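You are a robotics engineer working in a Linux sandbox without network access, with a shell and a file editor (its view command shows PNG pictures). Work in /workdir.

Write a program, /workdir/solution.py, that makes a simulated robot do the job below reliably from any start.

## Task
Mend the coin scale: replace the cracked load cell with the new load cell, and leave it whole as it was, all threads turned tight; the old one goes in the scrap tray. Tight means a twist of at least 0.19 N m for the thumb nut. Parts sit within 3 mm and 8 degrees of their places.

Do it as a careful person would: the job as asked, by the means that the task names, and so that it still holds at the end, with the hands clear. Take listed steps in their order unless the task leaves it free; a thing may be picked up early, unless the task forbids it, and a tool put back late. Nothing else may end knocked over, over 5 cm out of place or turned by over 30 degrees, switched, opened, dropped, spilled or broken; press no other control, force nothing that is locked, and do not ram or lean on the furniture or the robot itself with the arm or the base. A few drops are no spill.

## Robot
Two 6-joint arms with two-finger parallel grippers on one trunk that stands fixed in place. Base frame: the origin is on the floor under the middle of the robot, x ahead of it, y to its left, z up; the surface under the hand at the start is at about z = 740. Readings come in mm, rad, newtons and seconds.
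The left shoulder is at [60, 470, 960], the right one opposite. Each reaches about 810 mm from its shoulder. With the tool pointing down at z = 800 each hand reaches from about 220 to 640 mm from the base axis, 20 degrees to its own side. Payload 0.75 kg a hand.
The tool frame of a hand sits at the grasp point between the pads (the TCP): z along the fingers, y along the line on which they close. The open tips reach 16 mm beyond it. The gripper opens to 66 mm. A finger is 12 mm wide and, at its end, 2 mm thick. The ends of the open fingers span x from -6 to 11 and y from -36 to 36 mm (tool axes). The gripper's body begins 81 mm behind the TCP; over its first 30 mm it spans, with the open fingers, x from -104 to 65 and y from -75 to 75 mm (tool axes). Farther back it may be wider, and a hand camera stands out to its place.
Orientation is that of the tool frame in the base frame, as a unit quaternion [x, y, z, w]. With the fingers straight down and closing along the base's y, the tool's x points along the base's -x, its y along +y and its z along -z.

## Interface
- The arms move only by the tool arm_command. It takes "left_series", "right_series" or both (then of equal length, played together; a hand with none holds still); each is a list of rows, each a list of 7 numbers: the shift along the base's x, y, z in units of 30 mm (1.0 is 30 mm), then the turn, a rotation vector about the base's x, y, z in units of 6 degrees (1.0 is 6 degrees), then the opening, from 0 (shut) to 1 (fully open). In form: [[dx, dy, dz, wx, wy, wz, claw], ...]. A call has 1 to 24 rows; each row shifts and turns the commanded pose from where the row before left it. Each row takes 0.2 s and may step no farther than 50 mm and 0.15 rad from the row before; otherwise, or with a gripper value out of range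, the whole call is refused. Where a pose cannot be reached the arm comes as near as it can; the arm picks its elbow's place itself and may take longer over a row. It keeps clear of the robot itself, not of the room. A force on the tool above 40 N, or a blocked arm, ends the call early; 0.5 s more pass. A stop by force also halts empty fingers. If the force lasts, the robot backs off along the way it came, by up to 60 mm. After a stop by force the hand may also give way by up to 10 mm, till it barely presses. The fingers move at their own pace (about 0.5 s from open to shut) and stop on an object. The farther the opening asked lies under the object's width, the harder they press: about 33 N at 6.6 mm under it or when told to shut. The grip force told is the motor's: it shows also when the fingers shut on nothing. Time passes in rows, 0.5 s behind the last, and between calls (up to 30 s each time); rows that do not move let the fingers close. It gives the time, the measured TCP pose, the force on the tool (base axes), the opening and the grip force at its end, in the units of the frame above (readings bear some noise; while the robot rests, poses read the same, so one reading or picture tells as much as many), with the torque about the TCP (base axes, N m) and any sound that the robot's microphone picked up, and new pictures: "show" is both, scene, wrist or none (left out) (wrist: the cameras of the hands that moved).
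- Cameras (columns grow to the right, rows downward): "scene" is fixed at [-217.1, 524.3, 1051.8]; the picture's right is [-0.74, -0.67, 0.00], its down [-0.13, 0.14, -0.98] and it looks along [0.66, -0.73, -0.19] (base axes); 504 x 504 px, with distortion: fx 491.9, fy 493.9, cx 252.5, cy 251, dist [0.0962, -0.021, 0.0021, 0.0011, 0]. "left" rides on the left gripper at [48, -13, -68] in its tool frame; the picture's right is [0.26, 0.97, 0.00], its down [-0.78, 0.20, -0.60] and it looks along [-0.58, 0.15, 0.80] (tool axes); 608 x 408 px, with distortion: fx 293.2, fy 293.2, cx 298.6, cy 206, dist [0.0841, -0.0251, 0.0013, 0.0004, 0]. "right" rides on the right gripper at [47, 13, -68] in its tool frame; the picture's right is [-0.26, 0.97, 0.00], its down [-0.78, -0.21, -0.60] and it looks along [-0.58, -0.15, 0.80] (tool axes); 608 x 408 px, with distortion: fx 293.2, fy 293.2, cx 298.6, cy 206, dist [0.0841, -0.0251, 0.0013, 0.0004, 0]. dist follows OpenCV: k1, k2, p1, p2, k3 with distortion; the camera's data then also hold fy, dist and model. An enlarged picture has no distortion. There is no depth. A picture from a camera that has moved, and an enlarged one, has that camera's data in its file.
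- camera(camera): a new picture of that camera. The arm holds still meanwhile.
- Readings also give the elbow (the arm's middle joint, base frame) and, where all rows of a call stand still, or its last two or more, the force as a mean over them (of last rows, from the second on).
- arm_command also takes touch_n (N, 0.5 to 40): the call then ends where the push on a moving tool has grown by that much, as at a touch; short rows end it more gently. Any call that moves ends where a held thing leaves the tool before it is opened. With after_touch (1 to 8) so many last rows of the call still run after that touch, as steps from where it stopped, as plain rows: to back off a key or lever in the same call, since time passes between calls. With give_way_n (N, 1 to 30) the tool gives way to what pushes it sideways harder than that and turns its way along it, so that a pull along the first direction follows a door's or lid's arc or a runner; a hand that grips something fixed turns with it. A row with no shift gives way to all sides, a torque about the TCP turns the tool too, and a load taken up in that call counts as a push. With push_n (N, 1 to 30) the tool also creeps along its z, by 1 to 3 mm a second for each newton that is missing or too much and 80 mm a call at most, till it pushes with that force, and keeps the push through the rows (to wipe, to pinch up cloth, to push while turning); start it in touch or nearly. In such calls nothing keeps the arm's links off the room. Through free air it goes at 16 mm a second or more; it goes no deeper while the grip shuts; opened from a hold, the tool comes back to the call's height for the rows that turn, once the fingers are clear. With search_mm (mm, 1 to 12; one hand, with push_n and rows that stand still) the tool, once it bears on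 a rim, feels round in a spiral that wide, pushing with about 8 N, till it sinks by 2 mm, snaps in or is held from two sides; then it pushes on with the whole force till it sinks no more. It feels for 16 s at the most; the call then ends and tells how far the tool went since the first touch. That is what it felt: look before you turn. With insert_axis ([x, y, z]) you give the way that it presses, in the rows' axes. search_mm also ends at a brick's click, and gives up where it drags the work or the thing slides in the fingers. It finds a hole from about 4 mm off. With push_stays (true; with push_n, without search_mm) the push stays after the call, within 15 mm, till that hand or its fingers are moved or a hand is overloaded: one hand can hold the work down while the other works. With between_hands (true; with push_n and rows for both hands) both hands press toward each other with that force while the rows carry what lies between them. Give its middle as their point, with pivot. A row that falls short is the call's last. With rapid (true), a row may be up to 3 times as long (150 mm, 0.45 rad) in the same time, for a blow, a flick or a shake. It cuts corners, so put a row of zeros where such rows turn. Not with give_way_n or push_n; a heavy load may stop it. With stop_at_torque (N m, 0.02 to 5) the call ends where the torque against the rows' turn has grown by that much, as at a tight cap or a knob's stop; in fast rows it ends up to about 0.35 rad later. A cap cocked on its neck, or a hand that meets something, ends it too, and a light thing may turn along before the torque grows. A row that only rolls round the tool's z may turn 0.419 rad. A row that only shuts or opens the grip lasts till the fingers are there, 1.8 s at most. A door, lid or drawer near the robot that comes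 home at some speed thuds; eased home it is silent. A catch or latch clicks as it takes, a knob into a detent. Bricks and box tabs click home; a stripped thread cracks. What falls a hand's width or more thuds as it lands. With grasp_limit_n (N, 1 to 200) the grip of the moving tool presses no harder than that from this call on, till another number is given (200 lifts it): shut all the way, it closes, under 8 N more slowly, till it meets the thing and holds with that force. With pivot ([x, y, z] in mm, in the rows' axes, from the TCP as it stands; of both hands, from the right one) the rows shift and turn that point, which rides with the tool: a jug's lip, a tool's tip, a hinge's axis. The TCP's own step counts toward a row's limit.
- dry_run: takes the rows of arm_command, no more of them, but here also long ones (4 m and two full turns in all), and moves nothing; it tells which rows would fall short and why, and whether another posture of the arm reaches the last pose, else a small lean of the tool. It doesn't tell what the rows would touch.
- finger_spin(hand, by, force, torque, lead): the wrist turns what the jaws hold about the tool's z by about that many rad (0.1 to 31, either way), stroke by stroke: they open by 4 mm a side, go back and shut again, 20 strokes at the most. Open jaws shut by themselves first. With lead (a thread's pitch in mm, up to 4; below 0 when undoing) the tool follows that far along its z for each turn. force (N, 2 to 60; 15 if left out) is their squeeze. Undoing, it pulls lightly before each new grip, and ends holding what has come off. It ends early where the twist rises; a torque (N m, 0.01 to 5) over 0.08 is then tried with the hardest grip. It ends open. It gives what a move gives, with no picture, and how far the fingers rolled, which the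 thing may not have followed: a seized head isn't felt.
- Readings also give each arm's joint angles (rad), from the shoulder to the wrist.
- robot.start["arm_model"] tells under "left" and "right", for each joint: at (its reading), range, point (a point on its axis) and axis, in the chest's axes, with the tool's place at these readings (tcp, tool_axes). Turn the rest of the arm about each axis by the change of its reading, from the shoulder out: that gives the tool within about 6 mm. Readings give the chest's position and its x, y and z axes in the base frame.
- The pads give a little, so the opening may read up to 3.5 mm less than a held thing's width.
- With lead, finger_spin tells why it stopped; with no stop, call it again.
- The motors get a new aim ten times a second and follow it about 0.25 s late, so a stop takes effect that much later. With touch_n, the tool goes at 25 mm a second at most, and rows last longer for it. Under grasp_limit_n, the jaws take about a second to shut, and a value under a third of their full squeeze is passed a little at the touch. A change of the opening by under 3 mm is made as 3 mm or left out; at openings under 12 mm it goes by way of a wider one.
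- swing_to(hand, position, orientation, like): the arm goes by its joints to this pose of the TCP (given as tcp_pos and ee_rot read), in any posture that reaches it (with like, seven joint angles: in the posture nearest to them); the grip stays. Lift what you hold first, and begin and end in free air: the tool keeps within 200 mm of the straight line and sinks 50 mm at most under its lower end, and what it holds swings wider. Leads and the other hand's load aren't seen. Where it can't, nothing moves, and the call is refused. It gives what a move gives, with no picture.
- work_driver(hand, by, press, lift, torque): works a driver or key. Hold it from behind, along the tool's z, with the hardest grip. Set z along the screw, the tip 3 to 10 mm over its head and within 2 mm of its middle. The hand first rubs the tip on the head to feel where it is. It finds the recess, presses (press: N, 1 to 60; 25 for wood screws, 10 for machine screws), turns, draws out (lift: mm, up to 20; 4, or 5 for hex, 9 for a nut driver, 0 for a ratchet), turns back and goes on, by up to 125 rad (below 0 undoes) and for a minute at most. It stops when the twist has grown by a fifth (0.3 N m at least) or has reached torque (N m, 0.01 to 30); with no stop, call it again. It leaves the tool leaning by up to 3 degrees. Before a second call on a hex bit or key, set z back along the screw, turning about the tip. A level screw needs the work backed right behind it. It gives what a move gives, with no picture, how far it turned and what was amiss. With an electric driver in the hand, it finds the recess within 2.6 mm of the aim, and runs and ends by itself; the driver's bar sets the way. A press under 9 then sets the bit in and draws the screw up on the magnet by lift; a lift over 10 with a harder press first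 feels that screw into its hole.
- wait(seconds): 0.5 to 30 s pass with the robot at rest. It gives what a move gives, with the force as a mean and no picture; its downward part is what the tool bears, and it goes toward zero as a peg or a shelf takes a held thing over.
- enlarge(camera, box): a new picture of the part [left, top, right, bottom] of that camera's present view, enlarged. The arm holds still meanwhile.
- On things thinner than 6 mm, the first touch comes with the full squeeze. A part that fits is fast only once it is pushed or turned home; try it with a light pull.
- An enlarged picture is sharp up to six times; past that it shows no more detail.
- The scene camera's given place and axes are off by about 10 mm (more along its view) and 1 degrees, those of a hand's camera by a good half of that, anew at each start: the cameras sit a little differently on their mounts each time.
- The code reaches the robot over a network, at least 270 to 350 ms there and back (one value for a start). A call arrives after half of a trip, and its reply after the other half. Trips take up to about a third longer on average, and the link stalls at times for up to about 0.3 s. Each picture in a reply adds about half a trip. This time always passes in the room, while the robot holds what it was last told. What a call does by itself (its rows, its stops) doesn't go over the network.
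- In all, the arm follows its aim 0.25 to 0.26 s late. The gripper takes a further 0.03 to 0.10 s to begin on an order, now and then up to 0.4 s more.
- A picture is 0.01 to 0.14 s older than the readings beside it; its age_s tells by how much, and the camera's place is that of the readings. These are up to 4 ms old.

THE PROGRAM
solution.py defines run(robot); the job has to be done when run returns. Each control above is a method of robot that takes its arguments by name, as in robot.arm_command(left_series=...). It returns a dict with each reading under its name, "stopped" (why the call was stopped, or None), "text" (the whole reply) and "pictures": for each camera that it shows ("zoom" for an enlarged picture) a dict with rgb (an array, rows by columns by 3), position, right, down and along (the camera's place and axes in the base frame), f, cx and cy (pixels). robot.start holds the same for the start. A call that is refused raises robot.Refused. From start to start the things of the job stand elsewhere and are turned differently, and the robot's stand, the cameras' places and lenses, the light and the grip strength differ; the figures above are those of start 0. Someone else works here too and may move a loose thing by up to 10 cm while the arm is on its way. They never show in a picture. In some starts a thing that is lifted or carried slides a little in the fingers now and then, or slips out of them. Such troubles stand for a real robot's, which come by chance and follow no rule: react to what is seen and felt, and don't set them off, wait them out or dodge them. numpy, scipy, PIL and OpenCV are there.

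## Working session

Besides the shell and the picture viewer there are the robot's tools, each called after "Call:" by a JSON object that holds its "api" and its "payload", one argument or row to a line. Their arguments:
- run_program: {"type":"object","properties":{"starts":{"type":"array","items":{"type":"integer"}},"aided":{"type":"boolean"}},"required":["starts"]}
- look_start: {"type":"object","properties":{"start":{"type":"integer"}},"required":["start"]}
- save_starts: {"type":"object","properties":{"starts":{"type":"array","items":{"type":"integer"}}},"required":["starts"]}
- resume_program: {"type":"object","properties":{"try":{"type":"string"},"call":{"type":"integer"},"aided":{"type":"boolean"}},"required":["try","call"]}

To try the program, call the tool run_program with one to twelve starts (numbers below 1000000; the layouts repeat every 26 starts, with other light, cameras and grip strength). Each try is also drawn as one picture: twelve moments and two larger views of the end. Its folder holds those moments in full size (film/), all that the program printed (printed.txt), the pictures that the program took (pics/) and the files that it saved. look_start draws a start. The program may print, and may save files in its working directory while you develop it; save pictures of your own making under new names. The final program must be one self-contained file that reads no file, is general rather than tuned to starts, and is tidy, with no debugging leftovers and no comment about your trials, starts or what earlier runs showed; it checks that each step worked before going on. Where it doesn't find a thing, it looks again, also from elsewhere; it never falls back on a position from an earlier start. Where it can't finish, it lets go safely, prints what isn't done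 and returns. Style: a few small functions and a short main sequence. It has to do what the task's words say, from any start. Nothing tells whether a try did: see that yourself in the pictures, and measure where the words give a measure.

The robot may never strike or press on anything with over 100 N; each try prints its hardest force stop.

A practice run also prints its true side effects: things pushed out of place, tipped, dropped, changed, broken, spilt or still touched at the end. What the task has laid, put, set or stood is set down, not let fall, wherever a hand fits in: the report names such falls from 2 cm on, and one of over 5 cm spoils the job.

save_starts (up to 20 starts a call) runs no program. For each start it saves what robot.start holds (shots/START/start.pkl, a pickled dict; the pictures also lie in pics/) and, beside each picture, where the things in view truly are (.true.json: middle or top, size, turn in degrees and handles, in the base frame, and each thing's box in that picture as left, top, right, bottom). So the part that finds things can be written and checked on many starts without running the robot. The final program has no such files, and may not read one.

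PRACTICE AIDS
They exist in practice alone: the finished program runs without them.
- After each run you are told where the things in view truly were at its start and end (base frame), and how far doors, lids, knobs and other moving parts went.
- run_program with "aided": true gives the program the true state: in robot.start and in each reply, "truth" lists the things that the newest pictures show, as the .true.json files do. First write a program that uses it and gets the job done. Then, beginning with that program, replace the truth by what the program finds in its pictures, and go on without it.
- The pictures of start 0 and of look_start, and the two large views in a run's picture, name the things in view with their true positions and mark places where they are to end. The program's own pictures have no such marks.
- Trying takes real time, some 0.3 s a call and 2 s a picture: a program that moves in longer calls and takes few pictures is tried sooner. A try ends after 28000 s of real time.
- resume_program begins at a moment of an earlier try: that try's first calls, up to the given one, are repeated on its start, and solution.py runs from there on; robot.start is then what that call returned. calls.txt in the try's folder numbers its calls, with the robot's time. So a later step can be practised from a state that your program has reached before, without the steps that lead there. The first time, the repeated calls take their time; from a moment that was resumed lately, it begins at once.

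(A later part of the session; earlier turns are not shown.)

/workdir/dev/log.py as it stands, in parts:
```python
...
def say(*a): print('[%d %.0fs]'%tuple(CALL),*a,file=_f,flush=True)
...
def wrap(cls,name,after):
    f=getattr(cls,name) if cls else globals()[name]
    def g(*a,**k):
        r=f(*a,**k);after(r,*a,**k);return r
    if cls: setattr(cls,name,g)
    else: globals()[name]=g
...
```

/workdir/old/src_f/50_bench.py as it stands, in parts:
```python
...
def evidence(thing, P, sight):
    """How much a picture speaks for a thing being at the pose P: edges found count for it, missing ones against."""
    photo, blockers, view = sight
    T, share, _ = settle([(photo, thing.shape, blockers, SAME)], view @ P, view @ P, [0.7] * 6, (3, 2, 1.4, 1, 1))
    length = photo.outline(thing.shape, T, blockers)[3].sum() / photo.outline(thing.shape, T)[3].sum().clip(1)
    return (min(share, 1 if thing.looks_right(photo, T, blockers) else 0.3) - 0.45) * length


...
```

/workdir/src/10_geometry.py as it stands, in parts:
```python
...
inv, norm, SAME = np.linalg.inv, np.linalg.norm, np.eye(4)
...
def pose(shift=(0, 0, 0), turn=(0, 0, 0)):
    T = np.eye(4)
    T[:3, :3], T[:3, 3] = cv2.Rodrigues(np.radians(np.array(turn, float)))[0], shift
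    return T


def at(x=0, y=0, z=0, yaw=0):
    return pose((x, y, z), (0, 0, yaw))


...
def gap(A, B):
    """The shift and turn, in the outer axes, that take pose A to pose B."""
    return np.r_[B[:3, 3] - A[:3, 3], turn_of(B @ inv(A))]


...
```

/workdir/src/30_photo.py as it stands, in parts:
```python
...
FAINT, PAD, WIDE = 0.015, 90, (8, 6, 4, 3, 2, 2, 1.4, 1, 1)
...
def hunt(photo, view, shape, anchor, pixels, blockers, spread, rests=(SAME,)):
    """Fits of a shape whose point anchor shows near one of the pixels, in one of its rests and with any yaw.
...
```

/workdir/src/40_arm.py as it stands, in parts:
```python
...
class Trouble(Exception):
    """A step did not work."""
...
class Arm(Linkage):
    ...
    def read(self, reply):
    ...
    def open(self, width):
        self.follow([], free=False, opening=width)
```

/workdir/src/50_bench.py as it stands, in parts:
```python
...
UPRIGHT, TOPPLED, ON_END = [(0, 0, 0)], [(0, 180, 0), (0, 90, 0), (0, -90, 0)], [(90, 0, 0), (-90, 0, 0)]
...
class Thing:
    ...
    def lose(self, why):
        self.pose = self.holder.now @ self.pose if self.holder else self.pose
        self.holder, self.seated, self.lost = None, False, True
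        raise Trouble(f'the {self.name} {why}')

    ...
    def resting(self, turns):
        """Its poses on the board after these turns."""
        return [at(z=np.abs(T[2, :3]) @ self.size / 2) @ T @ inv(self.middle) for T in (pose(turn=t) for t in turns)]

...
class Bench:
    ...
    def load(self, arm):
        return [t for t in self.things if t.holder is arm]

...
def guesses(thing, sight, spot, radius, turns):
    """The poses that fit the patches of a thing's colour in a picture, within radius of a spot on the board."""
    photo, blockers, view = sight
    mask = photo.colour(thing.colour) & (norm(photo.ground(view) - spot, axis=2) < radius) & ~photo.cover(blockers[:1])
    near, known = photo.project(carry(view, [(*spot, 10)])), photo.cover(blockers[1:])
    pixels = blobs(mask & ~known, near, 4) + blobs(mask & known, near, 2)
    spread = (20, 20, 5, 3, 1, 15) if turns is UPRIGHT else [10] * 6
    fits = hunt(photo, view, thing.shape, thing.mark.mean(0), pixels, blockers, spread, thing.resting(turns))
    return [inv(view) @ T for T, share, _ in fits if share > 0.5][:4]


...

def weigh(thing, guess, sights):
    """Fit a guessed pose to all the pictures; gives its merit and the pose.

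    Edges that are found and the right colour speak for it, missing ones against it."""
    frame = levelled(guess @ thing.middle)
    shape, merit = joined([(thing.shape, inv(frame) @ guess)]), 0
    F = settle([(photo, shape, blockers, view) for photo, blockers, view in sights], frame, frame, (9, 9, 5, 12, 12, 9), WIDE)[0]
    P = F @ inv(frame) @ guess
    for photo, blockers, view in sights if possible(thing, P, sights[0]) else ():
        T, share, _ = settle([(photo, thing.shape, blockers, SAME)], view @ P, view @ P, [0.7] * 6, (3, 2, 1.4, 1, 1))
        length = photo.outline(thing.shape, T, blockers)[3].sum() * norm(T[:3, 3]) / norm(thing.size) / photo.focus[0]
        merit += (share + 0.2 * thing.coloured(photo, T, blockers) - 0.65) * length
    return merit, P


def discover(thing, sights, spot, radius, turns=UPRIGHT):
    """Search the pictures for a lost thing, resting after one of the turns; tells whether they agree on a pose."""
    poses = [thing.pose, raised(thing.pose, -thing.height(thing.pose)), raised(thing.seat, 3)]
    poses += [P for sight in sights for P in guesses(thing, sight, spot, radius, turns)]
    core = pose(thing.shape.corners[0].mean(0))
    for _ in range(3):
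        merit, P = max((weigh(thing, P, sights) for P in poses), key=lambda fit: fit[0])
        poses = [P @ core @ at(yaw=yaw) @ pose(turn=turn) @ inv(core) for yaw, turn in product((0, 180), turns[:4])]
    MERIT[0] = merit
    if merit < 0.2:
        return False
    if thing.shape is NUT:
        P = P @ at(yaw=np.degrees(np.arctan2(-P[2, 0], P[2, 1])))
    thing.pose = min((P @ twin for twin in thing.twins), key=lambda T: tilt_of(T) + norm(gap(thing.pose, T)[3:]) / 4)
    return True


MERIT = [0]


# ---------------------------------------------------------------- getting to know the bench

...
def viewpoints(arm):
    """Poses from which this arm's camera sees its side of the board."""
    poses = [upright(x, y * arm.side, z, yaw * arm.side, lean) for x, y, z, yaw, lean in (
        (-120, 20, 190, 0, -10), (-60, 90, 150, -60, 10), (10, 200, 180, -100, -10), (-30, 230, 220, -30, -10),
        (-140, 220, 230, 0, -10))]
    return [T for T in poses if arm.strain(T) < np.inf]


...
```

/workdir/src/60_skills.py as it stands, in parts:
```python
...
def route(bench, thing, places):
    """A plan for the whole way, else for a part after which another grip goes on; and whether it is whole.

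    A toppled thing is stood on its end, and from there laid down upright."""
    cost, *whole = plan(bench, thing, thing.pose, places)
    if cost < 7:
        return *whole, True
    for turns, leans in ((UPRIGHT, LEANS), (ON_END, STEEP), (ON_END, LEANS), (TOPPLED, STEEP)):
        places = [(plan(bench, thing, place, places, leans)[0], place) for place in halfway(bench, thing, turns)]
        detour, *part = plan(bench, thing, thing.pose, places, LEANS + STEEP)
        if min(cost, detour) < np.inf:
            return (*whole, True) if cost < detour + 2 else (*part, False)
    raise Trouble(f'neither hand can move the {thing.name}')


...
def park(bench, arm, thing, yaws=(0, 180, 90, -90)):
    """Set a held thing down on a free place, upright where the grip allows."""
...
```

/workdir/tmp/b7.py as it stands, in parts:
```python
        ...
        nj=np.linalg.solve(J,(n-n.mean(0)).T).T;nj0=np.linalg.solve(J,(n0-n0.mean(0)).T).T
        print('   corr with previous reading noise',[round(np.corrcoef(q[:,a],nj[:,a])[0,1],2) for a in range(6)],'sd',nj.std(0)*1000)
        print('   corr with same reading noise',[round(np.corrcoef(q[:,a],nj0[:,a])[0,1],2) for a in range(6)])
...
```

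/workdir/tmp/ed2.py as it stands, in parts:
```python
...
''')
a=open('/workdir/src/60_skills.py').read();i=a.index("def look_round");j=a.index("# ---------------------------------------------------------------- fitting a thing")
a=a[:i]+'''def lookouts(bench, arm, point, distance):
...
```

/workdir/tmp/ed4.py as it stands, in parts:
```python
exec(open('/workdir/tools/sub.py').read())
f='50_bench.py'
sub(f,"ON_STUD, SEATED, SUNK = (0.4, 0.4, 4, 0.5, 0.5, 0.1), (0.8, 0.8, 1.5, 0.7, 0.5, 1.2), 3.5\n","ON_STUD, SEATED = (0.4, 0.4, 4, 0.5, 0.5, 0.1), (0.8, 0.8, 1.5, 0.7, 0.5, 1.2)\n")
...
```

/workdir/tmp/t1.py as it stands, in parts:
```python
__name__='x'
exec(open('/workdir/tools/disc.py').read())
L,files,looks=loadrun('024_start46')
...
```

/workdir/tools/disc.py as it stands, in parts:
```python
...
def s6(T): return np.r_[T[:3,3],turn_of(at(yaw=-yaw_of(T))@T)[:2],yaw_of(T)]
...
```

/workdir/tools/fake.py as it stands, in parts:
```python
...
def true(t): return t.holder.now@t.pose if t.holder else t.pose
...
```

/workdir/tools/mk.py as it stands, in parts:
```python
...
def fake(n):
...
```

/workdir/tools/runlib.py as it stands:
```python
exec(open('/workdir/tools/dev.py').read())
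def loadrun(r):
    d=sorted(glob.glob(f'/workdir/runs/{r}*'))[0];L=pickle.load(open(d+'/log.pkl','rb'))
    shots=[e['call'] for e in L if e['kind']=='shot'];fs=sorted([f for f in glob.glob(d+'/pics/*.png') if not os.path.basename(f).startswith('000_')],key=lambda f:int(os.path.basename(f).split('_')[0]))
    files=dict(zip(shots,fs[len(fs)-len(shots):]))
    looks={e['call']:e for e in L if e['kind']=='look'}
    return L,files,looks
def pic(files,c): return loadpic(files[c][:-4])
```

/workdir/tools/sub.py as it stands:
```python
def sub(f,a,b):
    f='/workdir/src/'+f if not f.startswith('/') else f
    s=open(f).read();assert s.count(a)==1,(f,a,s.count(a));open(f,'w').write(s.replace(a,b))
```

```bash
cd /workdir && cat src/70*.py src/80*.py
```

```text
# ---------------------------------------------------------------- turning the nuts

SNUG, TIGHT = 0.15, 0.27


class Spinner:
    """Turns a nut on its stud, stroke by stroke, with the arm and the lean that allow the longest strokes."""

    def __init__(self, bench, nut):
        self.bench, self.nut, self.yaw, best = bench, nut, None, -np.inf
        for lean, arm in product((0, 8, 14, 20, 26), bench.arms):
            grip = grip_on(nut, 0, 0, lean)
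            if best < 330 - 3 * lean:
                fine = ''.join('01'[int(grip_cost(bench, arm, nut, grip, nut.seat @ at(yaw=yaw)) < 2.5)]
                               for yaw in range(0, 360, 10)) * 2
                run = max(fine.split('0'), key=len)
                span = min(10 * len(run) - 10, 320)
                if span >= 40 and span - 3 * lean > best:
                    best, self.arm, self.grip, self.span, self.lean = span - 3 * lean, arm, grip, span, lean
                    self.middle = 10 * fine.index(run) + 5 * len(run) - 5
        if best == -np.inf:
            raise Trouble('neither hand can turn the thumb nut')

    @property
    def height(self):
        return self.nut.pose[2, 3] - self.nut.seat[2, 3]

    def hand(self, yaw):
        return self.nut.seat @ at(0, 0, self.height, yaw) @ self.grip

    def swing(self, angle, step, down=0, **options):
        """Turn the hand about the stud, in steps of that many degrees; gives the reason for a stop."""
        arm, path = self.arm, [self.arm.q]
        off = np.clip(gap(self.hand(self.yaw), arm.now)[2], -1.5, 2)
        for t in np.linspace(0, 1, int(abs(angle) / step) + 2)[1:]:
            goal = raised(self.hand(self.yaw + t * angle), off - down * min(1, 4 * t))
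            path.append(arm.solve(goal) if self.lean else arm.solve_fine(goal))
        stop = arm.follow(path[1:], free=bool(options.get('opening')), **options)
        done = norm(np.array(path) - arm.q, axis=1).argmin() / (len(path) - 1)
        self.yaw += done * angle
        self.yaw += yaw_of(arm.now @ inv(self.hand(self.yaw)))
        self.bench.jolt(0.4)
        return stop

    def spot(self, photo):
        """See how high the nut stands over its seat; tells whether it is on its stud."""
        if not self.bench.spot(self.arm, photo, self.nut, self.nut.pose, ON_STUD):
            return False
        self.nut.pose = raised(self.nut.seat, self.height)
        return True

    def measure(self, photo):
        if not self.spot(photo):
            self.nut.lose('is not on its stud')

    def regrip(self, start):
        """Bring the open fingers round the nut, at the yaw where a stroke starts."""
        if self.yaw is None:
            self.nut.pose, self.nut.seated = raised(self.nut.seat, self.height), False
            reach_for(self.bench, self.arm, self.nut, at(yaw=start) @ self.grip, self.measure)
        else:
            self.swing(start - self.yaw, 12 if self.lean else 24, opening=self.nut.width + 12)
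            self.measure(self.bench.look(self.arm))
            self.arm.trim(self.hand(start), 1.6, 2)
        self.yaw = start

    def stroke(self, angle, step, down, torque):
        """Grip the nut and turn it clockwise; tells whether it has stood up to that torque."""
        self.arm.open(0)
        check_grip(self.arm, self.nut)
        stop = self.swing(-angle, step, down, stop_at_torque=torque)
        return 'torque' in (stop or '') or (not stop and -self.arm.reply[self.arm.name + '_moment'][2] > max(torque, TIGHT))

    def leave(self):
        self.arm.move(above(self.nut, self.arm.now, 10), pace=12, opening=self.nut.width + 12)
        self.measure(self.bench.look(self.arm))
        self.yaw = None

    def undo(self):
        """Turn the nut off its thread and lift it off the stud."""
        turns = self.height / PITCH
        for _ in range(4 + 3600 // self.span):
            self.regrip(self.middle - self.span / 2)
            if turns < THREAD - 0.5:
                turns = np.clip(turns, self.height / PITCH - 0.7, self.height / PITCH + 0.7)
            end = self.yaw + min(self.span, 360 * (THREAD + 0.6 - turns))
            turns += (end - self.yaw) / 360
            if self.height < 0.5:
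                self.swing(30, 5, opening=0)
            self.swing(end - self.yaw, 9 if self.lean else 24, 1.5 * (turns > THREAD - 0.5),
                       opening=0 if self.arm.opening else None)
            check_grip(self.arm, self.nut)
            if turns > THREAD - 0.4 and (not self.spot(self.bench.look(self.arm)) or turns > THREAD + 0.5
                                         or self.height > THREAD + 1.3):
                self.nut.pose = self.nut.pose @ at(yaw=self.yaw)
                return lift(self.bench, self.arm, self.nut)
        raise Trouble('the thumb nut did not come undone')

    def put_on(self):
        """Fetch the nut, set it on its stud and start it on the thread with the same grip."""
        bench, arm, nut = self.bench, self.arm, self.nut
        start = self.middle + self.span / 2
        places = [(abs(turn) / 200, at(*nut.pose[:3, 3], start - turn)) for turn in range(-40, 320, 20)]
        place = best_place(bench, arm, nut, self.grip, places)[1]
        if place is None or tilt_of(nut.pose) > 10:
            place = best_place(bench, arm, nut, self.grip, parking(bench, nut, [self.middle]))[1]
            bring(bench, nut, [(0, place)] if place is not None else [])
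            return self.put_on()
        nut.pose = place
        take(bench, arm, nut, self.grip)
        seat = nut.seat @ at(0, 0, THREAD, start)
        hover(bench, arm, nut, seat, nut.depth + 14)
        insert(bench, arm, nut, seat)
        nut.pose, nut.holder, self.yaw = raised(nut.seat, THREAD), None, start
        self.swing(-self.span, 8, 3)

    def run_down(self):
        """Turn the nut down till it is just short of the plate, which one nut alone would tip."""
        for _ in range(4 + 3600 // self.span):
            self.regrip(self.middle + self.span / 2)
            left = 360 * (self.height - 0.25) / PITCH
            if left < 70 or self.stroke(min(left, self.span), 9 if self.lean or left < 540 else 24,
                                        2.5 if self.height > THREAD - 1 else 1, TIGHT) and left < 540:
                return self.leave()
        raise Trouble('the thumb nut did not run down its thread')

    def tighten(self, torque):
        """Turn the nut till it stops the hand with that torque; gives how far it went."""
        angle = min(self.span, 110)
        for turned in range(0, 900, angle):
            self.regrip(self.middle + angle / 2)
            if self.stroke(angle, 5, 0.5, torque):
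                turned += self.middle + angle / 2 - self.yaw
                self.leave()
                return turned
        raise Trouble('the thumb nut did not get tight')
# ---------------------------------------------------------------- the steps of the job

def on_stud(nut):
    return norm(gap(nut.seat, nut.pose)[:2]) < 3 and nut.pose[2, 3] < STUD_TOP and tilt_of(nut.pose) < 15


def put_aside(bench, thing):
    bring(bench, thing, parking(bench, thing, [yaw_of(thing.seat)]))


def unscrew(bench, nut):
    if not on_stud(nut):
        return put_aside(bench, nut)
    spinner = Spinner(bench, nut)
    spinner.undo()
    park(bench, spinner.arm, nut, spinner.middle + np.array([0, -60, 60]))


def in_tray(bench, cell):
    x, y, z = np.abs(carry(inv(levelled(bench.tray.pose)) @ cell.pose, CELL.corners[0])).max(0)
    return x < 50 and y < 95 and z < 42


def scrap(bench, cell):
    if not in_tray(bench, cell):
        bring(bench, cell, [(0, levelled(bench.tray.pose) @ IN_TRAY @ at(yaw=yaw) @ rest)
                            for yaw, rest in product((0, 180), cell.resting(UPRIGHT + TOPPLED))], lay_in_tray)
    if not in_tray(bench, cell):
        raise Trouble(f'the {cell.name} does not lie in the tray')


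def refit(bench, thing):
    if not thing.sits:
        bring(bench, thing, [(0, thing.seat)], seat_on)
    thing.snug()


def screw_on(bench, nut):
    spinner = Spinner(bench, nut)
    if not on_stud(nut):
        spinner.put_on()
    spinner.run_down()


def tighten(bench, *nuts):
    """Tighten the nuts in turn, till one stays put after the other's turn."""
    spinners = [Spinner(bench, nut) for nut in nuts]
    spinners[0].tighten(SNUG)
    for count in range(1, 7):
        if spinners[count % 2].tighten(TIGHT) < 35 and count > 1:
            break
    if count == 6 or any(abs(spinner.height) > 2.2 for spinner in spinners):
        raise Trouble('the thumb nuts do not sit tight on the plate')
    for nut in nuts:
        nut.seated = True


def lift_off(arm):
    """Open the fingers a little and draw them up."""
    arm.move(raised(arm.now, 30), pace=15, opening=arm.width + 10)


def attempt(bench, step, *things):
    """Do a step; after a trouble, empty the hands, find what is lost and do it again."""
    for count in range(8):
        try:
            for arm in bench.arms if count else ():
                for thing in bench.load(arm):
                    park(bench, arm, thing)
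                if arm.now[2, 3] < 130:
                    lift_off(arm)
            for thing in bench.things:
                if thing.lost:
                    search(bench, thing)
            return step(bench, *things)
        except Trouble as trouble:
            print(f'Trouble: {trouble}.')
    raise Trouble('a step keeps failing')


def withdraw(bench):
    """Set down whatever is still held, and take the hands clear."""
    for arm in bench.arms:
        if bench.load(arm):
            arm.move(raised(arm.now, -carry(arm.now, hand_points(bench, arm))[:, 2].min()), pace=5, touch_n=8)
            lift_off(arm)
        rest(arm)


def run(robot):
    bench = Bench(robot)
    near, far = bench.nuts
    steps = [('take off the scoop', put_aside, bench.scoop), ('take off the carrier', put_aside, bench.carrier),
             ('undo one nut', unscrew, near), ('undo the other nut', unscrew, far),
             ('take off the plate', put_aside, bench.plate), ('scrap the cracked cell', scrap, bench.old),
             ('fit the new cell', refit, bench.new), ('fit the plate', refit, bench.plate),
             ('screw on one nut', screw_on, far), ('screw on the other nut', screw_on, near),
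             ('tighten the nuts', tighten, near, far), ('fit the carrier', refit, bench.carrier),
             ('fit the scoop', refit, bench.scoop)]
    try:
        survey(bench)
        while steps:
            attempt(bench, *steps[0][1:])
            del steps[0]
    except (Trouble, robot.Refused) as trouble:
        print(f'Stopped: {trouble}. Not done:', ', '.join(step[0] for step in steps))
    withdraw(bench)
```

```bash
cd /workdir && cat dev/log.py exp/e11.py exp/e12.py tools/build.py tools/fakes.sh
```

```text
# ================================================================ development only
import pickle,time,os,traceback,base64,zlib
np.set_printoptions(suppress=True,precision=2,linewidth=220)
_f=open('log.txt','w');LOG=[];CALL=[0,0.0];TRUTH={}
def say(*a): print('[%d %.0fs]'%tuple(CALL),*a,file=_f,flush=True)
class Spy:
    def __init__(s,r): s._r=r;s.start=r.start;s.Refused=r.Refused
    def __getattr__(s,n):
        f=getattr(s._r,n)
        def g(**kw):
            CALL[0]+=1;r=f(**kw);CALL[1]=r.get('clock',CALL[1])
            t=r.get('truth')
            if t: TRUTH['t']=t if isinstance(t,list) else t['things']
            if n in('camera','enlarge'): LOG.append(dict(kind='shot',call=CALL[0]))
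            if n not in('arm_command','camera','wait','enlarge') or r.get('stopped') or 'sound' in r.get('text',''): say(n,{k:v for k,v in kw.items() if 'series' not in k},'->',' | '.join(l for l in r['text'].split('\n') if not l.startswith(('left_','right_','chest','clock'))))
            return r
        return g
def truth(name):
    return [t for t in TRUTH.get('t',[]) if t['name']==name]
def s6(T): return np.r_[T[:3,3],turn_of(at(yaw=-yaw_of(T))@T)[:2],yaw_of(T)]
def wrap(cls,name,after):
    f=getattr(cls,name) if cls else globals()[name]
    def g(*a,**k):
        r=f(*a,**k);after(r,*a,**k);return r
    if cls: setattr(cls,name,g)
    else: globals()[name]=g
FIT=[None]
def _photo(r,arm): r.call=CALL[0];r.hand=arm.name;r.width=round(arm.width)
wrap(Arm,'photo',_photo)
def _find(r,photo,shape,guess,blockers,spread,reach=0):
    FIT[0]=r;LOG.append(dict(kind='fit',call=photo.call,hand=photo.hand,T=r[0],guess=guess,share=r[1],px=photo.outline(shape,r[0],blockers)[1].astype(np.float32),px0=photo.outline(shape,guess,blockers)[1].astype(np.float32),spread=spread,reach=reach))
wrap(None,'find',_find)
_learn=Arm.learn
def learn(arm,seen,noise):
    m=gap(arm.now,seen);ok=_learn(arm,seen,noise);say('  scale',arm.name,'share %.2f'%FIT[0][1],'miss',m,'sd',np.sqrt(np.diag(noise)),'' if ok else 'REFUSED');return ok
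Arm.learn=learn
def _sight(r,bench,arm,photo,start=None):
    if not r: say('  scale not seen, share %.2f'%FIT[0][1],len(LOG[-1]['px']))
    LOG.append(dict(kind='look',call=photo.call,hand=arm.name,view=arm.view,mount=arm.mount,q=arm.q,width=arm.width,things=[(t.name,t.pose,t.holder and t.holder.name,t.seated) for t in bench.things],truth=TRUTH.get('t')))
wrap(Bench,'sight_scale',_sight)
def _spot(r,bench,arm,photo,thing,*a,**k):
    L=LOG[-1];say('  spot',thing.name,'held' if thing.holder else '',r,'share %.2f'%FIT[0][1],'n',len(L['px']),'moved',six(inv(L['guess'])@L['T']),'at',s6(arm.now@thing.pose if thing.holder else thing.pose))
wrap(Bench,'spot',_spot)
def _disc(r,thing,sights,turns):
    say('  discover',thing.name,r,s6(thing.pose),'up',thing.pose[2,:3],'truth',[(t['centre'],t['yaw']) for t in truth(thing.name)])
    LOG.append(dict(kind='disc',call=CALL[0],name=thing.name,pose=thing.pose,found=r,sights=[(p.call,p.hand,[(NAMES.get(id(s),p.width),T,m) for s,T,m in b],v) for p,b,v in sights]))
    for p,b,v in sights if r else (): LOG.append(dict(kind='fit',call=p.call,hand=p.hand,T=v@thing.pose,guess=v@thing.pose,share=evidence(thing,thing.pose,(p,b,v)),px=p.outline(thing.shape,v@thing.pose,b)[1]))
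NAMES={id(globals()[k]):k for k in 'BASE CELL PLATE NUT CARRIER SCOOP TRAY'.split()}
wrap(None,'discover',_disc)
def _hunt(r,photo,view,shape,anchor,pixels,blockers,spread,rests=None):
    say('  hunt',len(pixels),[round(f[1],2) for f in r])
wrap(None,'hunt',_hunt)
Arm.force=property(lambda a:np.array(a.reply[a.name+'_contact_force']));Arm.moment=property(lambda a:np.array(a.reply[a.name+'_moment']))
def _follow(r,arm,path,free=True,**o):
    if not len(path): return
    LOG.append(dict(kind='move',call=CALL[0],hand=arm.name,aim=arm.aim,rub=arm.rub,q=arm.q,goal=path[-1],lag=arm.lag,sag=arm.sag,free=free,stop=r,J=arm.forward(arm.q)[1],T=arm.forward(arm.q)[0],width=arm.width,F=arm.force,M=arm.moment,n=len(path),opts=o))
    g=arm.placed(path[-1]);say('move',arm.name,len(path),'to',g[:3,3],'err',gap(g,arm.now),'bend %.2f'%arm.q[2],'F',arm.force,'M',arm.moment,'w',arm.width,o or '',r or '')
wrap(Arm,'follow',_follow)
def _open(r,arm,width,**o): say('open',arm.name,width,'->',arm.width,arm.reply[arm.name+'_grasp_force'],'F',arm.force,'M',arm.moment,'at',arm.now[:3,3])
wrap(Arm,'open',_open)
def snapshot(bench,tag):
    S=dict(arms=[{k:v for k,v in a.__dict__.items() if k not in('robot','reply')} for a in bench.arms],free=bench.free,things=[{k:(v and v.name if k=='holder' else v) for k,v in t.__dict__.items() if k in('pose','seated','holder','lost','width')} for t in bench.things],call=CALL[0])
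    LOG.append(dict(kind='snap',tag=tag,call=CALL[0],state=S));say('=== snapshot',tag)
def restore(bench,blob):
    S=pickle.loads(zlib.decompress(base64.b64decode(blob)))
    for a,d in zip(bench.arms,S['arms']):
        a.__dict__.update(d)
    bench.free=S['free'];CALL[0]=S['call']
    for t,d in zip(bench.things,S['things']):
        t.__dict__.update(d);t.lost=d.get('lost',t.pose is None);t.holder=t.holder and [a for a in bench.arms if a.name==t.holder][0]
def harness(main):
    def run(robot):
        t=time.process_time()
        try: main(Spy(robot))
        except Exception: say(traceback.format_exc());print(traceback.format_exc()[-600:])
        finally: say('cpu',time.process_time()-t);pickle.dump(LOG,open('log.pkl','wb'))
    return run
def _route(r,bench,thing,places):
    say('ROUTE',thing.name,r[0].name,'tilts %d %d'%(180-tilt_of(thing.pose@r[1]),180-tilt_of(r[2]@r[1])),'up',thing.pose[2,:3].round(1),r[2][2,:3].round(1),'grip at',r[1][:3,3],'x',r[1][:3,0],'from',s6(thing.pose),'to',s6(r[2]),'whole' if r[3] else 'half')
wrap(None,'route',_route)
def _spin(r,s,bench,nut): say('SPINNER',s.arm.name,'lean',s.lean,'span',s.span,'middle',s.middle)
wrap(Spinner,'__init__',_spin)
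def _meas(r,s,photo): say('HEIGHT %.2f'%s.height,r,'yaw',s.yaw)
wrap(Spinner,'spot',_meas)
def _swing(r,s,angle,step,down=0,**o): say('SWING %.0f step %d down %.1f -> yaw %.1f'%(angle,step,down,s.yaw),'off',gap(s.hand(s.yaw),s.arm.now))
wrap(Spinner,'swing',_swing)
def _ho(r,bench,arm,thing,seat): say('OVER',thing.name,'depth',thing.depth,gap(seat,arm.now@thing.pose))
wrap(None,'height_over',_ho)
def _tight(r,s,torque): say('TIGHT',s.nut.seat[0,3],torque,'turned %.0f'%r,'height %.2f'%s.height)
wrap(Spinner,'tighten',_tight)
_init=Trouble.__init__
def _tr(s,*a): say('TROUBLE',*a,[f.name for f in traceback.extract_stack()[-8:-1] if f.name!='g']);_init(s,*a)
Trouble.__init__=_tr
BENCH=[None];STEP=[0];SKIP=[0];BLOB=globals().get('BLOB')
_attempt,_survey=attempt,survey
def attempt(bench,step,*things):
    STEP[0]+=1
    if STEP[0]<=SKIP[0]: return
    _attempt(bench,step,*things);snapshot(bench,'s%d'%STEP[0]);say('DONE',STEP[0],step.__name__,things[0].name)
def survey(bench):
    if BLOB:
        restore(bench,BLOB);SKIP[0]=int(TAG[1:])
        for a in bench.arms: a.read(a.robot.start)
    else: _survey(bench);snapshot(bench,'s0')
run=harness(run)
MAXT,MAXS=globals().get('MAXT',2),1700
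NT=[0]
class Cut(Exception): pass
_tr0=Trouble.__init__
def _tr1(s,*a):
    _tr0(s,*a);NT[0]+=1
    if NT[0]>=MAXT: raise Cut('too many troubles')
Trouble.__init__=_tr1
_fo=Arm.follow
def _fo1(arm,*a,**k):
    if CALL[1]>MAXS: raise Cut('time')
    return _fo(arm,*a,**k)
Arm.follow=_fo1
run=harness(run)
"""build.py [exp.py] [run tag]  -> solution.py; without arguments the final program"""
import sys,glob,pickle,zlib,base64
parts=[open(f).read().strip('\n') for f in sorted(glob.glob('/workdir/src/*.py'))]
if len(sys.argv)>1:
    parts.append(open('/workdir/dev/log.py').read())
    if len(sys.argv)>2:
        L=pickle.load(open(sorted(glob.glob(f'/workdir/runs/{sys.argv[2]}*'))[0]+'/log.pkl','rb'))
        e=[e for e in L if e['kind']=='snap' and e['tag']==sys.argv[3]][-1]
        parts.append('BLOB=%r'%base64.b64encode(zlib.compress(pickle.dumps(e['state']))));print('resume at call',e['call']);parts.insert(-2,parts.pop()+';TAG=%r'%sys.argv[3])
    parts.append(open(sys.argv[1]).read())
open('/workdir/solution.py','w').write('\n\n\n'.join(parts)+'\n')
compile(open('/workdir/solution.py').read(),'s','exec')
#!/bin/bash
cd /workdir; export OMP_NUM_THREADS=1 OPENBLAS_NUM_THREADS=1
printf '%s\n' "$@" | timeout 570 xargs -P2 -n1 python3 tools/fake.py 2>&1 | sed 's/array//g;s/np.float64//g;s/  */ /g' | grep -v '^$'
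```

```bash
cd /workdir && cat tools/fake.py
```

```text
"""fake.py START... : runs solution.py against a kinematic stand-in with stubbed vision (logic check only)
EV=slipK (K-th lift), move ; REST=index into UPRIGHT+TOPPLED+ON_END"""
import sys,os,pickle,glob,json,types,numpy as np
os.makedirs('/workdir/tmp/fake',exist_ok=True);os.chdir('/workdir/tmp/fake')
exec(compile(open('/workdir/solution.py').read(),'solution.py','exec'))
EV=os.environ.get('EV','');rng=np.random.default_rng(int(os.environ.get('SEED',0)));ALL=UPRIGHT+TOPPLED+ON_END
class Refused(Exception): pass
def flat(t,P):
    old=t.pose;t.pose=P;M=P@t.middle;M=nudged(M,np.r_[0,0,0,t.slant(2)]);t.pose=old
    h=t.size[2]/2 if abs(M[2,2])>0.9 else t.size[0]/2 if t.shape is NUT else np.abs(M[2,:3])@t.size/2
    return M@inv(t.middle),M[2,3]-h
def ik(a,T):
    x,y,z=carry(T,(0,0,-a.hand))-a.shoulder[:3,3];A,B=a.upper,a.fore;c=(x*x+y*y+z*z-A*A-B*B)/(2*A*B)
    if c>1: print('UNREACHABLE',CALL[0])
    bend=np.arccos(min(c,1));yaw,pitch=np.arctan2(y,x),np.arctan2(np.hypot(x,y),z)-np.arctan2(B*np.sin(bend),A+B*np.cos(bend))
    M=(at(yaw=np.degrees(yaw))@pose(turn=(0,np.degrees(pitch+bend),0))).T@T
    return np.array([yaw,pitch,bend,np.arctan2(M[1,2],M[0,2]),np.arccos(M[2,2]),np.arctan2(M[2,1],-M[2,0])])
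class Fake:
    hit=None
    Refused=Refused
    def __init__(s,n):
        s.start=pickle.load(open(f'/workdir/shots/{n}/start.pkl','rb'));s.r={k:v for k,v in s.start.items() if k!='pictures'};T={}
        for f in glob.glob(f'/workdir/shots/{n}/pics/*.true.json'):
            for t in json.load(open(f))['things']: T[t['name']]=t
        s.o=np.r_[T['coin scale base']['centre'][:2],749];s.b=Bench(s);t=T['new load cell']
        s.b.new.pose=at(*(np.array(t['centre'])-s.o)[:2],0,t['yaw']+90);s.b.tray.pose=at(-115,-250);s.b.new.lost=s.b.tray.lost=False;s.b.carrier.under=s.b.scoop.under=None;s.b.carrier.mount=s.b.carrier.pose;s.b.scoop.mount=s.b.scoop.pose;s.b.free[2:-4,2:-2]=True
        s.turns={};s.cmd={};s.lifts=0
        for a in s.b.arms: a.base=at(*-s.o);s.cmd[a.name]=nudged(a.aim,rng.normal(0,[1.5,1.5,2,.3,.3,.4])-[0,0,3,0,0,0]);a.w=66;a.g=1+rng.normal(0,0.2,6);a.dg=1+rng.normal(0,0.08,6)
        for t in s.b.nuts: t.turns=0;t.on=True
    def floor(s,t,P):
        if norm(gap(t.seat,P)[:2])<5: return t.seat[2,3]+(0 if t not in s.b.nuts else min(t.turns,6))
        return 4 if norm(gap(s.b.tray.pose,P@t.middle)[:2])<40 else 0
    def somewhere(s,t,xy,rest):
        for k in range(999):
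            P=at(*(xy+rng.normal(0,15+k/3,2)),0,rng.uniform(0,360))@t.resting([rest])[0];pts=carry(P,t.shape.points)
            if pts[:,0].min()>-185 and pts[:,0].max()<90 and not any(sh.holds(carry(inv(Q),pts),float(os.environ.get('GAP',12))) for sh,Q in s.b.obstacles([t])): return P
    def arm_command(s,stop_at_torque=None,rapid=False,touch_n=None,**kw):
        stop=None
        for a in s.b.arms:
            rows=kw.get(a.name+'_series')
            if rows is None: continue
            assert 1<=len(rows)<=24
            noise=np.r_[rng.normal(0,0.5,3),0,0,0];jn=rng.normal(0,SCATTER);Fz=1.0
            for r in rows:
                r=np.array(r);k=3 if rapid else 1;s.r['clock']+=0.2
                assert norm(r[:3])*30<=50*k and norm(r[3:6])*6<=8.594*k and 0<=r[6]<=1,r
                s.cmd[a.name]=nudged(s.cmd[a.name],np.r_[r[:3]*30,r[3:6]*6]);aim=ik(a,nudged(s.cmd[a.name],noise))+jn;lev=a.forward(aim)[1][2]
                c=aim-DROOP*lev*a.dg;band=(PLAY+DRAG*abs(lev))*a.g;before=a.now;a.q=np.clip(a.q,c-band,c+band)
                if (a.q<a.limits[:,0]).any() or (a.q>a.limits[:,1]).any(): print('LIMIT',a.name,a.q,s.r['clock']);sys.exit()
                want=r[6]*66;held=s.b.load(a)
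                if held and want>held[0].width:
                    t=held[0];t.holder=None;P,low=flat(t,a.now@t.pose);f=s.floor(t,P)
                    if low-f>3: print('FALL',t.name,low-f)
                    t.pose=raised(P,f-low);held=[]
                    if t in s.b.nuts and f>50: t.pose[:2,3]=t.seat[:2,3]
                if not held and want<a.w:
                    for t in sorted(s.b.things[:-1],key=lambda t:-t.size[0]):
                        G=inv(t.pose)@a.now;p=carry(G,[(0,0,12),(0,0,15)]);w=t.across(G)
                        if not t.holder and want<w<a.w and t.shape.holds(p,1): t.pose,t.holder,t.width=inv(G),a,w;t.pose=t.squared();held=[t];t.z0=a.now[2,3];t.up=False;break
                a.w=held[0].width-0.6 if held else want
                for t in held:
                    P=a.now@t.pose
                    if t in s.b.nuts and norm(gap(t.seat,P)[:2])<5 and P[2,3]<67.5:
                        d=yaw_of(a.now@inv(before))/360;t.turns=min(6.0,t.turns+d)
                        if d<0 and stop_at_torque and t.turns<-stop_at_torque/3: stop='torque';t.turns-=d
                    f=s.floor(t,P);low=flat(t,P)[1]
                    if low<f or (t in s.b.nuts and t.turns<5.9): a.q=ik(a,inv(a.base)@raised(a.now,f-low));Fz=2+f-low
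                    if not t.up and a.now[2,3]>t.z0+14:
                        t.up=True;s.lifts+=1
                        if f'slip{s.lifts},' in EV+',':
                            P=a.now@t.pose;t.holder=None;t.pose=s.somewhere(t,P[:2,3],ALL[int(os.environ.get('REST',0))]);a.w=0;stop='slipped';print('SLIP',t.name,t.pose[:2,3].round())
                if os.environ.get('HIT'):
                    pts=carry(a.now,np.vstack([fingers(round(max(a.w,1))).points,PALM.points]+[carry(t.pose,t.shape.points[norm(t.shape.points[:,:2],axis=1)>5]) for t in held]))
                    for nm,sh,Q in [('base',BASE,SAME),('behind',BEHIND,SAME)]+[(t.name,t.shape,t.pose) for t in s.b.lying()]:
                        if (nm=='behind' or overlap(pts,carry(Q,sh.points),0)) and sh.holds(carry(inv(Q),pts),-2.0) and s.hit!=(nm,CALL[0]): s.hit=nm,CALL[0];print('HIT',nm,CALL[0],[t.name for t in held])
                    if over_ground(pts).min()<-3: print('HIT ground',CALL[0])
                if stop:
                    s.cmd[a.name]=a.forward(a.q+0.85*DROOP*lev+rng.normal(0,UPSET*0.7))[0];break
            s.r[a.name+'_contact_force']=[0,0,Fz]
            T=a.forward(a.q)[0];s.r[a.name+'_tcp_pos']=T[:3,3];s.r[a.name+'_ee_rot']=Rotation.from_matrix(T[:3,:3]).as_quat()
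            q=np.zeros(7);q[JOINTS]=(a.q-KINK+rng.normal(0,0.0005,6))*np.where(np.array(AXES)==2,-a.side,1);s.r[a.name+'_joint angles']=q;s.r[a.name+'_gripper_width']=a.w
        s.r['clock']+=0.85
        if 'move' in EV and not hasattr(s,'moved') and s.lifts>=6 and any(norm(gap(a.now,s.b.new.pose)[:3])<150 for a in s.b.arms):
            s.moved=1;s.b.new.pose=s.somewhere(s.b.new,s.b.new.pose[:2,3]+rng.normal(0,50,2),ALL[0]);print('MOVED',s6(s.b.new.pose).round())
        return dict(s.r,stopped=stop,text='')
    def camera(s,camera): s.r['clock']+=0.9;return dict(s.r,pictures={camera:None},text='')
class Photo:
    def __init__(s,p): pass
def twin(t): return F.b.things[B[0].things.index(t)]
def true(t): return t.holder.now@t.pose if t.holder else t.pose
def spot(b,arm,photo,t,guess,spread,reach=0):
    P=true(twin(t));P=inv(arm.now)@P if t.holder else P
    if t.shape is NUT: P=P@at(yaw=yaw_of(inv(P)@guess))
    ok=norm(gap(P,guess)[:3])<3+3*max(spread[:3]) and norm(gap(P,guess)[3:])<25
    if ok: t.pose=P
    say('  spot',t.name,ok);return ok
def discover(t,sights,turns):
    P=true(twin(t));ok=any(norm(gap(P,inv(v))[:2])<190 for _,_,v in sights)
    if ok: t.pose=P@at(yaw=np.degrees(np.arctan2(-P[2,0],P[2,1]))) if t.shape is NUT else P
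    say('  discover',t.name,ok);return ok
B=[None]
def chart(b,arm,photo): b.free[2:-4,2:-2]=True
def calibrate_camera(arm): arm.mount=np.eye(4);return True
def find_scale(b,arm): B[0]=b;arm.base=at(*-F.o);return True
Bench.spot,Bench.chart,Bench.sight_scale=spot,chart,lambda *a:True
for n in map(int,sys.argv[1:]):
    rng=np.random.default_rng(n+100*int(os.environ.get('SEED',0)));_f=open(f'log_{n}.txt','w');F=Fake(n);t0=time.time();run(F)
    good=all(norm(gap(t.seat,true(t))[:3+3*(t.shape is not NUT)])<4 for t in F.b.things[1:-1]) and in_tray(F.b,F.b.old)
    print(n,'OK' if good else [(t.name.split()[-1],true(t)[:3,3].round(),round(yaw_of(true(t)))) for t in F.b.things],'%.0fs'%F.r['clock'],'calls',CALL[0],'cpu %.0f'%(time.time()-t0),[round(t.turns,2) for t in F.b.nuts],flush=True);CALL[0]=STEP[0]=0
```

```bash
cd /workdir && cat tools/sub.py tools/disc.py && ls runs | tail -30 | tr '\n' ' '
```

```text
def sub(f,a,b):
    f='/workdir/src/'+f if not f.startswith('/') else f
    s=open(f).read();assert s.count(a)==1,(f,a,s.count(a));open(f,'w').write(s.replace(a,b))
"""offline test of discover on recorded 'disc' entries: disc.py run [calls]"""
exec(open('/workdir/tools/runlib.py').read())
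import time,types
start=pickle.load(open('/workdir/shots/0/start.pkl','rb'))
def s6(T): return np.r_[T[:3,3],turn_of(at(yaw=-yaw_of(T))@T)[:2],yaw_of(T)]
def mkbench(): return Bench(types.SimpleNamespace(start=start))
def entries(r):
    L,files,looks=loadrun(r)
    for e in L:
        if e['kind']=='disc' and e['sights']: yield e,files,looks
def sights_of(e,files):
    return [(pic(files,c),[((globals()[s] if isinstance(s,str) else fingers(s)),T,m) for s,T,m in b],v) for c,h,b,v in e['sights']]
def setup(e,looks):
    b=mkbench();c=e['sights'][0][0];th=looks[c]['things']
    for t,(n,P,h,s) in zip(b.things,th):
        if P is not None: t.pose,t.seated=P,s
    cand=[t for t in b.things if t.name==e['name']]
    known=[inv(e['sights'][0][3])@T for s,T,m in e['sights'][0][2] if s=='NUT']
    if len(cand)>1: cand=[t for t in cand if not any(norm(gap(t.pose,K)[:3])<3 for K in known)] or cand
    return b,cand[0]
def aimed(sights):
    P=[]
    for ph,bl,v in sights:
        C=inv(v);d=C[:3,2];P.append((C[:3,3]-d*C[2,3]/d[2])[:2])
    return np.mean(P,0)
if __name__=='__main__':
  ims=[]
  for r in sys.argv[1:]:
    r,*calls=r.split(':');calls=list(map(int,calls))
    for e,files,looks in entries(r):
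        if calls and e['call'] not in calls or not calls and os.environ.get('SURVEY','0')!=str(int(e['call']<50)): continue
        b,t=setup(e,looks);S=sights_of(e,files);t0=time.process_time();before=t.pose
        sv=e['call']<50
        ok=discover(t,S,(-60,200*(1 if e['sights'][0][1]=='left' else -1)),260) if sv else discover(t,S,aimed(S),170,UPRIGHT+TOPPLED+ON_END[:1])
        print(r,e['call'],t.name,len(S),'was',e['found'],e['pose'][:3,3].round() if e['found'] else '','| now',ok,'%.2f'%MERIT[0],*([t.pose[:3,3].round(1),'up',t.pose[2,:3].round(2),'yaw %.0f'%yaw_of(t.pose)] if ok else []),'last',before[:3,3].round(),'%.1fs'%(time.process_time()-t0),flush=True)
        if os.environ.get('DRAW') and (ok or calls): ims+=[label(draw(p,[(t.shape,v@t.pose,bl)],1),f'{r[-2:]} {e["call"]}') for p,bl,v in S[:3]]
  if ims: tile(ims,3)
018_start13 018_start2 018_start6 019_start0 019_start1 019_start13 019_start14 019_start2 019_start22 019_start3 019_start6 020_start40 020_start41 020_start42 020_start43 020_start44 020_start45 020_start46 020_start47 020_start48 020_start49 020_start50 020_start51 021_start44 022_start44 023_start44 024_start41 024_start43 024_start44 024_start46 
```

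```bash
cd /workdir && cp -r src old/src_g && cat > tmp/ed1.py <<'E'
exec(open('/workdir/tools/sub.py').read())
sub('50_bench.py','''    spread = (20, 20, 5, 3, 1, 15) if turns is UPRIGHT else [10] * 6
    fits = hunt(photo, view, thing.shape, thing.mark.mean(0), pixels, blockers, spread, thing.resting(turns))
''','''    spread = (20, 20, 5, 3, 1, 15) if turns is UPRIGHT else [10] * 6
    fits = hunt(photo, view, thing.shape, thing.mark.mean(0), pixels, blockers, spread, thing.resting(turns))
''')
sub('50_bench.py','def weigh(thing, guess, sights):','def weigh(thing, guess, sights, spread):')
sub('50_bench.py',"frame, frame, (9, 9, 5, 12, 12, 9), WIDE)[0]","frame, frame, spread, WIDE)[0]")
sub('50_bench.py','''    core = pose(thing.shape.corners[0].mean(0))
''','''    core, spread = pose(thing.shape.corners[0].mean(0)), (9, 9, 5, 2, 1, 9) if turns is UPRIGHT else (9, 9, 5, 12, 12, 9)
''')
sub('50_bench.py',"max((weigh(thing, P, sights) for P in poses)","max((weigh(thing, P, sights, spread) for P in poses)")
sub('50_bench.py',"    MERIT[0] = merit\n","")
sub('50_bench.py',"\n\nMERIT = [0]\n","")
sub('60_skills.py',"    raise Trouble(f'neither hand can move the {thing.name}')","    thing.lose('lies where neither hand can move it')")
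sub('80_main.py',"range(8)","range(6)")
sub('80_main.py','''                    park(bench, arm, thing)
''','''                    park(bench, arm, thing)
                    thing.lost = True
''')
sub('/workdir/dev/log.py','''def _disc(r,thing,sights,turns):
    say('  discover',thing.name,r,s6''','''MERIT=[0]
def _weigh(r,*a): MERIT[0]=max(MERIT[0],r[0])
wrap(None,'weigh',_weigh)
def _disc(r,thing,sights,spot,radius,turns=UPRIGHT):
    merit,MERIT[0]=MERIT[0],0
    say('  discover',thing.name,r,'merit %.2f'%merit,len(sights),'views',s6''')
sub('/workdir/dev/log.py',"found=r,sights","found=r,spot=spot,radius=radius,upright=turns is UPRIGHT,before=BEFORE[0],sights")
sub('/workdir/dev/log.py',"share=evidence(thing,thing.pose,(p,b,v))","share=merit")
sub('/workdir/dev/log.py',"wrap(None,'discover',_disc)\n","""wrap(None,'discover',_disc)
BEFORE=[None];_discover=discover
def discover(thing,*a): BEFORE[0]=thing.pose;return _discover(thing,*a)
""")
sub('/workdir/tools/fake.py',"def discover(t,sights,turns):","def discover(t,sights,spot,radius,turns=0):")
sub('/workdir/tools/fake.py',"ok=any(norm(gap(P,inv(v))[:2])<190 for _,_,v in sights)","ok=norm(P[:2,3]-spot)<radius")
sub('/workdir/tools/disc.py',"def s6(T)","MERIT=[0];_w=weigh\ndef weigh(*a):\n    r=_w(*a);MERIT[0]=max(MERIT[0],r[0]);return r\ndef s6(T)")
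sub('/workdir/tools/disc.py',"before=t.pose\n","before=t.pose;MERIT[0]=0\n")
E
python3 tmp/ed1.py && sed -n 1,20p tools/runlib.py && python3 tools/build.py exp/e11.py && (time tools/fakes.sh 0 1 2 13) 2>&1 | tail
```

```text
exec(open('/workdir/tools/dev.py').read())
def loadrun(r):
    d=sorted(glob.glob(f'/workdir/runs/{r}*'))[0];L=pickle.load(open(d+'/log.pkl','rb'))
    shots=[e['call'] for e in L if e['kind']=='shot'];fs=sorted([f for f in glob.glob(d+'/pics/*.png') if not os.path.basename(f).startswith('000_')],key=lambda f:int(os.path.basename(f).split('_')[0]))
    files=dict(zip(shots,fs[len(fs)-len(shots):]))
    looks={e['call']:e for e in L if e['kind']=='look'}
    return L,files,looks
def pic(files,c): return loadpic(files[c][:-4])
0 OK 931s calls 439 cpu 9 [(-0.08), (-0.09)]
1 OK 758s calls 384 cpu 11 [(-0.08), (-0.08)]
13 OK 757s calls 385 cpu 9 [(-0.08), (-0.08)]
2 OK 1175s calls 566 cpu 26 [(-0.09), (-0.08)]

real	0m37.268s
user	0m56.188s
sys	0m1.312s
```

```bash
cd /workdir && export OMP_NUM_THREADS=1; SURVEY=1 timeout 560 python3 tools/disc.py 020_start40 020_start41 020_start42 020_start43 020_start44 020_start45 020_start46 020_start47 020_start48 020_start49 020_start50 020_start51 2>&1 | cut -c1-200
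```

```text
020_start40 21 new load cell 5 was False  | now False 0.00 last [0. 0. 0.] 0.8s
020_start40 21 scrap tray 5 was True [-114. -250.   -3.] | now True 1.28 [-115.  -251.    -1.3] up [-0.    0.01  1.  ] yaw 0 last [0. 0. 0.] 5.1s
020_start40 40 new load cell 5 was True [-93. 226.   4.] | now True 1.18 [-93.5 226.3   4.1] up [-0.09 -0.05  1.  ] yaw -25 last [0. 0. 0.] 4.4s
020_start41 21 new load cell 5 was False  | now False 0.00 last [0. 0. 0.] 0.7s
020_start41 21 scrap tray 5 was True [-116. -251.   -3.] | now True 1.26 [-116.3 -250.5   -1.5] up [-0.02  0.01  1.  ] yaw 0 last [0. 0. 0.] 5.3s
020_start41 40 new load cell 5 was True [-130.  235.    6.] | now True 1.13 [-130.3  235.4    5.6] up [0.04 0.   1.  ] yaw 0 last [0. 0. 0.] 3.6s
020_start42 21 new load cell 5 was False  | now False 0.00 last [0. 0. 0.] 0.7s
020_start42 21 scrap tray 5 was True [-114. -252.   -3.] | now True 1.13 [-114.6 -252.    -0.5] up [-0.01 -0.    1.  ] yaw 1 last [0. 0. 0.] 5.2s
020_start42 40 new load cell 5 was True [-42. 222.   0.] | now True 1.59 [-42.3 222.4  -0. ] up [ 0. -0.  1.] yaw -89 last [0. 0. 0.] 4.5s
020_start43 21 new load cell 5 was False  | now False 0.00 last [0. 0. 0.] 0.7s
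020_start43 21 scrap tray 5 was True [-114. -251.   -4.] | now True 1.17 [-115.1 -250.8   -1.5] up [0. 0. 1.] yaw 0 last [0. 0. 0.] 5.5s
020_start43 38 new load cell 4 was True [-57. 226.  -1.] | now True 1.12 [-57.3 225.4  -1.1] up [0. 0. 1.] yaw 173 last [0. 0. 0.] 3.2s
020_start44 21 new load cell 5 was False  | now False 0.00 last [0. 0. 0.] 0.7s
020_start44 21 scrap tray 5 was True [-115. -250.   -2.] | now True 1.10 [-114.7 -250.8   -0.8] up [-0.    0.01  1.  ] yaw 0 last [0. 0. 0.] 5.2s
020_start44 40 new load cell 5 was True [-135.  218.    6.] | now True 1.61 [-134.9  217.4    5.4] up [ 0.01 -0.01  1.  ] yaw 21 last [0. 0. 0.] 4.0s
020_start45 22 new load cell 5 was False  | now False 0.00 last [0. 0. 0.] 0.7s
020_start45 22 scrap tray 5 was True [-115. -250.   -4.] | now True 1.06 [-115.1 -250.8   -2.3] up [0.   0.01 1.  ] yaw 0 last [0. 0. 0.] 5.3s
020_start45 33 new load cell 1 was True [-40. 218.   4.] | now True 0.43 [-39.6 217.5   3.6] up [-0.02 -0.03  1.  ] yaw -17 last [0. 0. 0.] 0.8s
020_start46 21 new load cell 5 was False  | now False 0.00 last [0. 0. 0.] 0.8s
020_start46 21 scrap tray 5 was True [-114. -251.   -2.] | now True 1.41 [-115.1 -251.    -1.5] up [-0.  0.  1.] yaw 0 last [0. 0. 0.] 5.9s
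020_start46 38 new load cell 4 was True [-37. 211.   1.] | now True 1.24 [-36.8 211.8   1.6] up [0.01 0.03 1.  ] yaw 33 last [0. 0. 0.] 3.1s
Traceback (most recent call last):
  File "/workdir/tools/disc.py", line 33, in <module>
    for e,files,looks in entries(r):
                         ~~~~~~~^^^
  File "/workdir/tools/disc.py", line 11, in entries
    L,files,looks=loadrun(r)
                  ~~~~~~~^^^
  File "<string>", line 3, in loadrun
FileNotFoundError: [Errno 2] No such file or directory: '/workdir/runs/020_start47/log.pkl'
```

```bash
cd /workdir && export OMP_NUM_THREADS=1; ls shots | tr '\n' ' '; cat > tmp/vp.py <<'E'
exec(open('/workdir/tools/dev.py').read())
import types
for n in (0,1,2,3,6,13,19):
    try: st=pickle.load(open(f'/workdir/shots/{n}/start.pkl','rb'))
    except Exception as e: print(n,e);continue
    T={}
    for f in glob.glob(f'/workdir/shots/{n}/pics/*.true.json'):
        for t in json.load(open(f))['things']: T[t['name']]=t
    o=np.r_[T['coin scale base']['centre'][:2],749]
    b=Bench(types.SimpleNamespace(start=st))
    for a in b.arms: a.base=at(*-o)
    print(n,o.round(),[[tuple(T[:2,3].round().astype(int).tolist()) for T in viewpoints(a)] for a in b.arms])
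E
python3 tmp/vp.py
```

```text
0 1 10 11 12 13 14 15 16 17 18 19 2 20 21 22 23 24 25 26 27 28 29 3 30 31 32 33 34 35 36 37 38 39 4 5 6 7 8 9 0 [458. -20. 749.] [[(-120, 20), (-60, 90), (10, 200), (-30, 230), (-140, 220)], [(-120, -20), (-60, -90), (10, -200), (-30, -230), (-140, -220)]]
1 [508.  80. 749.] [[(-120, 20), (-60, 90), (10, 200), (-30, 230), (-140, 220)], [(-60, -90), (-30, -230), (-140, -220)]]
2 [ 508. -120.  749.] [[(-140, 220)], [(-120, -20), (-60, -90), (10, -200), (-30, -230), (-140, -220)]]
3 [458.  30. 749.] [[(-120, 20), (-60, 90), (10, 200), (-30, 230), (-140, 220)], [(-60, -90), (10, -200), (-30, -230), (-140, -220)]]
6 [458. -70. 749.] [[(-60, 90), (10, 200), (-30, 230), (-140, 220)], [(-120, -20), (-60, -90), (10, -200), (-30, -230), (-140, -220)]]
13 [458.  80. 749.] [[(-120, 20), (-60, 90), (10, 200), (-30, 230), (-140, 220)], [(-60, -90), (10, -200), (-30, -230), (-140, -220)]]
19 [ 508. -120.  749.] [[(-140, 220)], [(-120, -20), (-60, -90), (10, -200), (-30, -230), (-140, -220)]]
```

```bash
cd /workdir && export OMP_NUM_THREADS=1; (EV=slip3 REST=1 tools/fakes.sh 0 2; EV=move tools/fakes.sh 3 6;  EV=slip7,slip10 REST=2 tools/fakes.sh 13 1) 2>&1 | tail -30
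```

```text
Still running in the background as job /tmp/bash_jobs.1000/b7d23a1e3785 (pid 9137).
```

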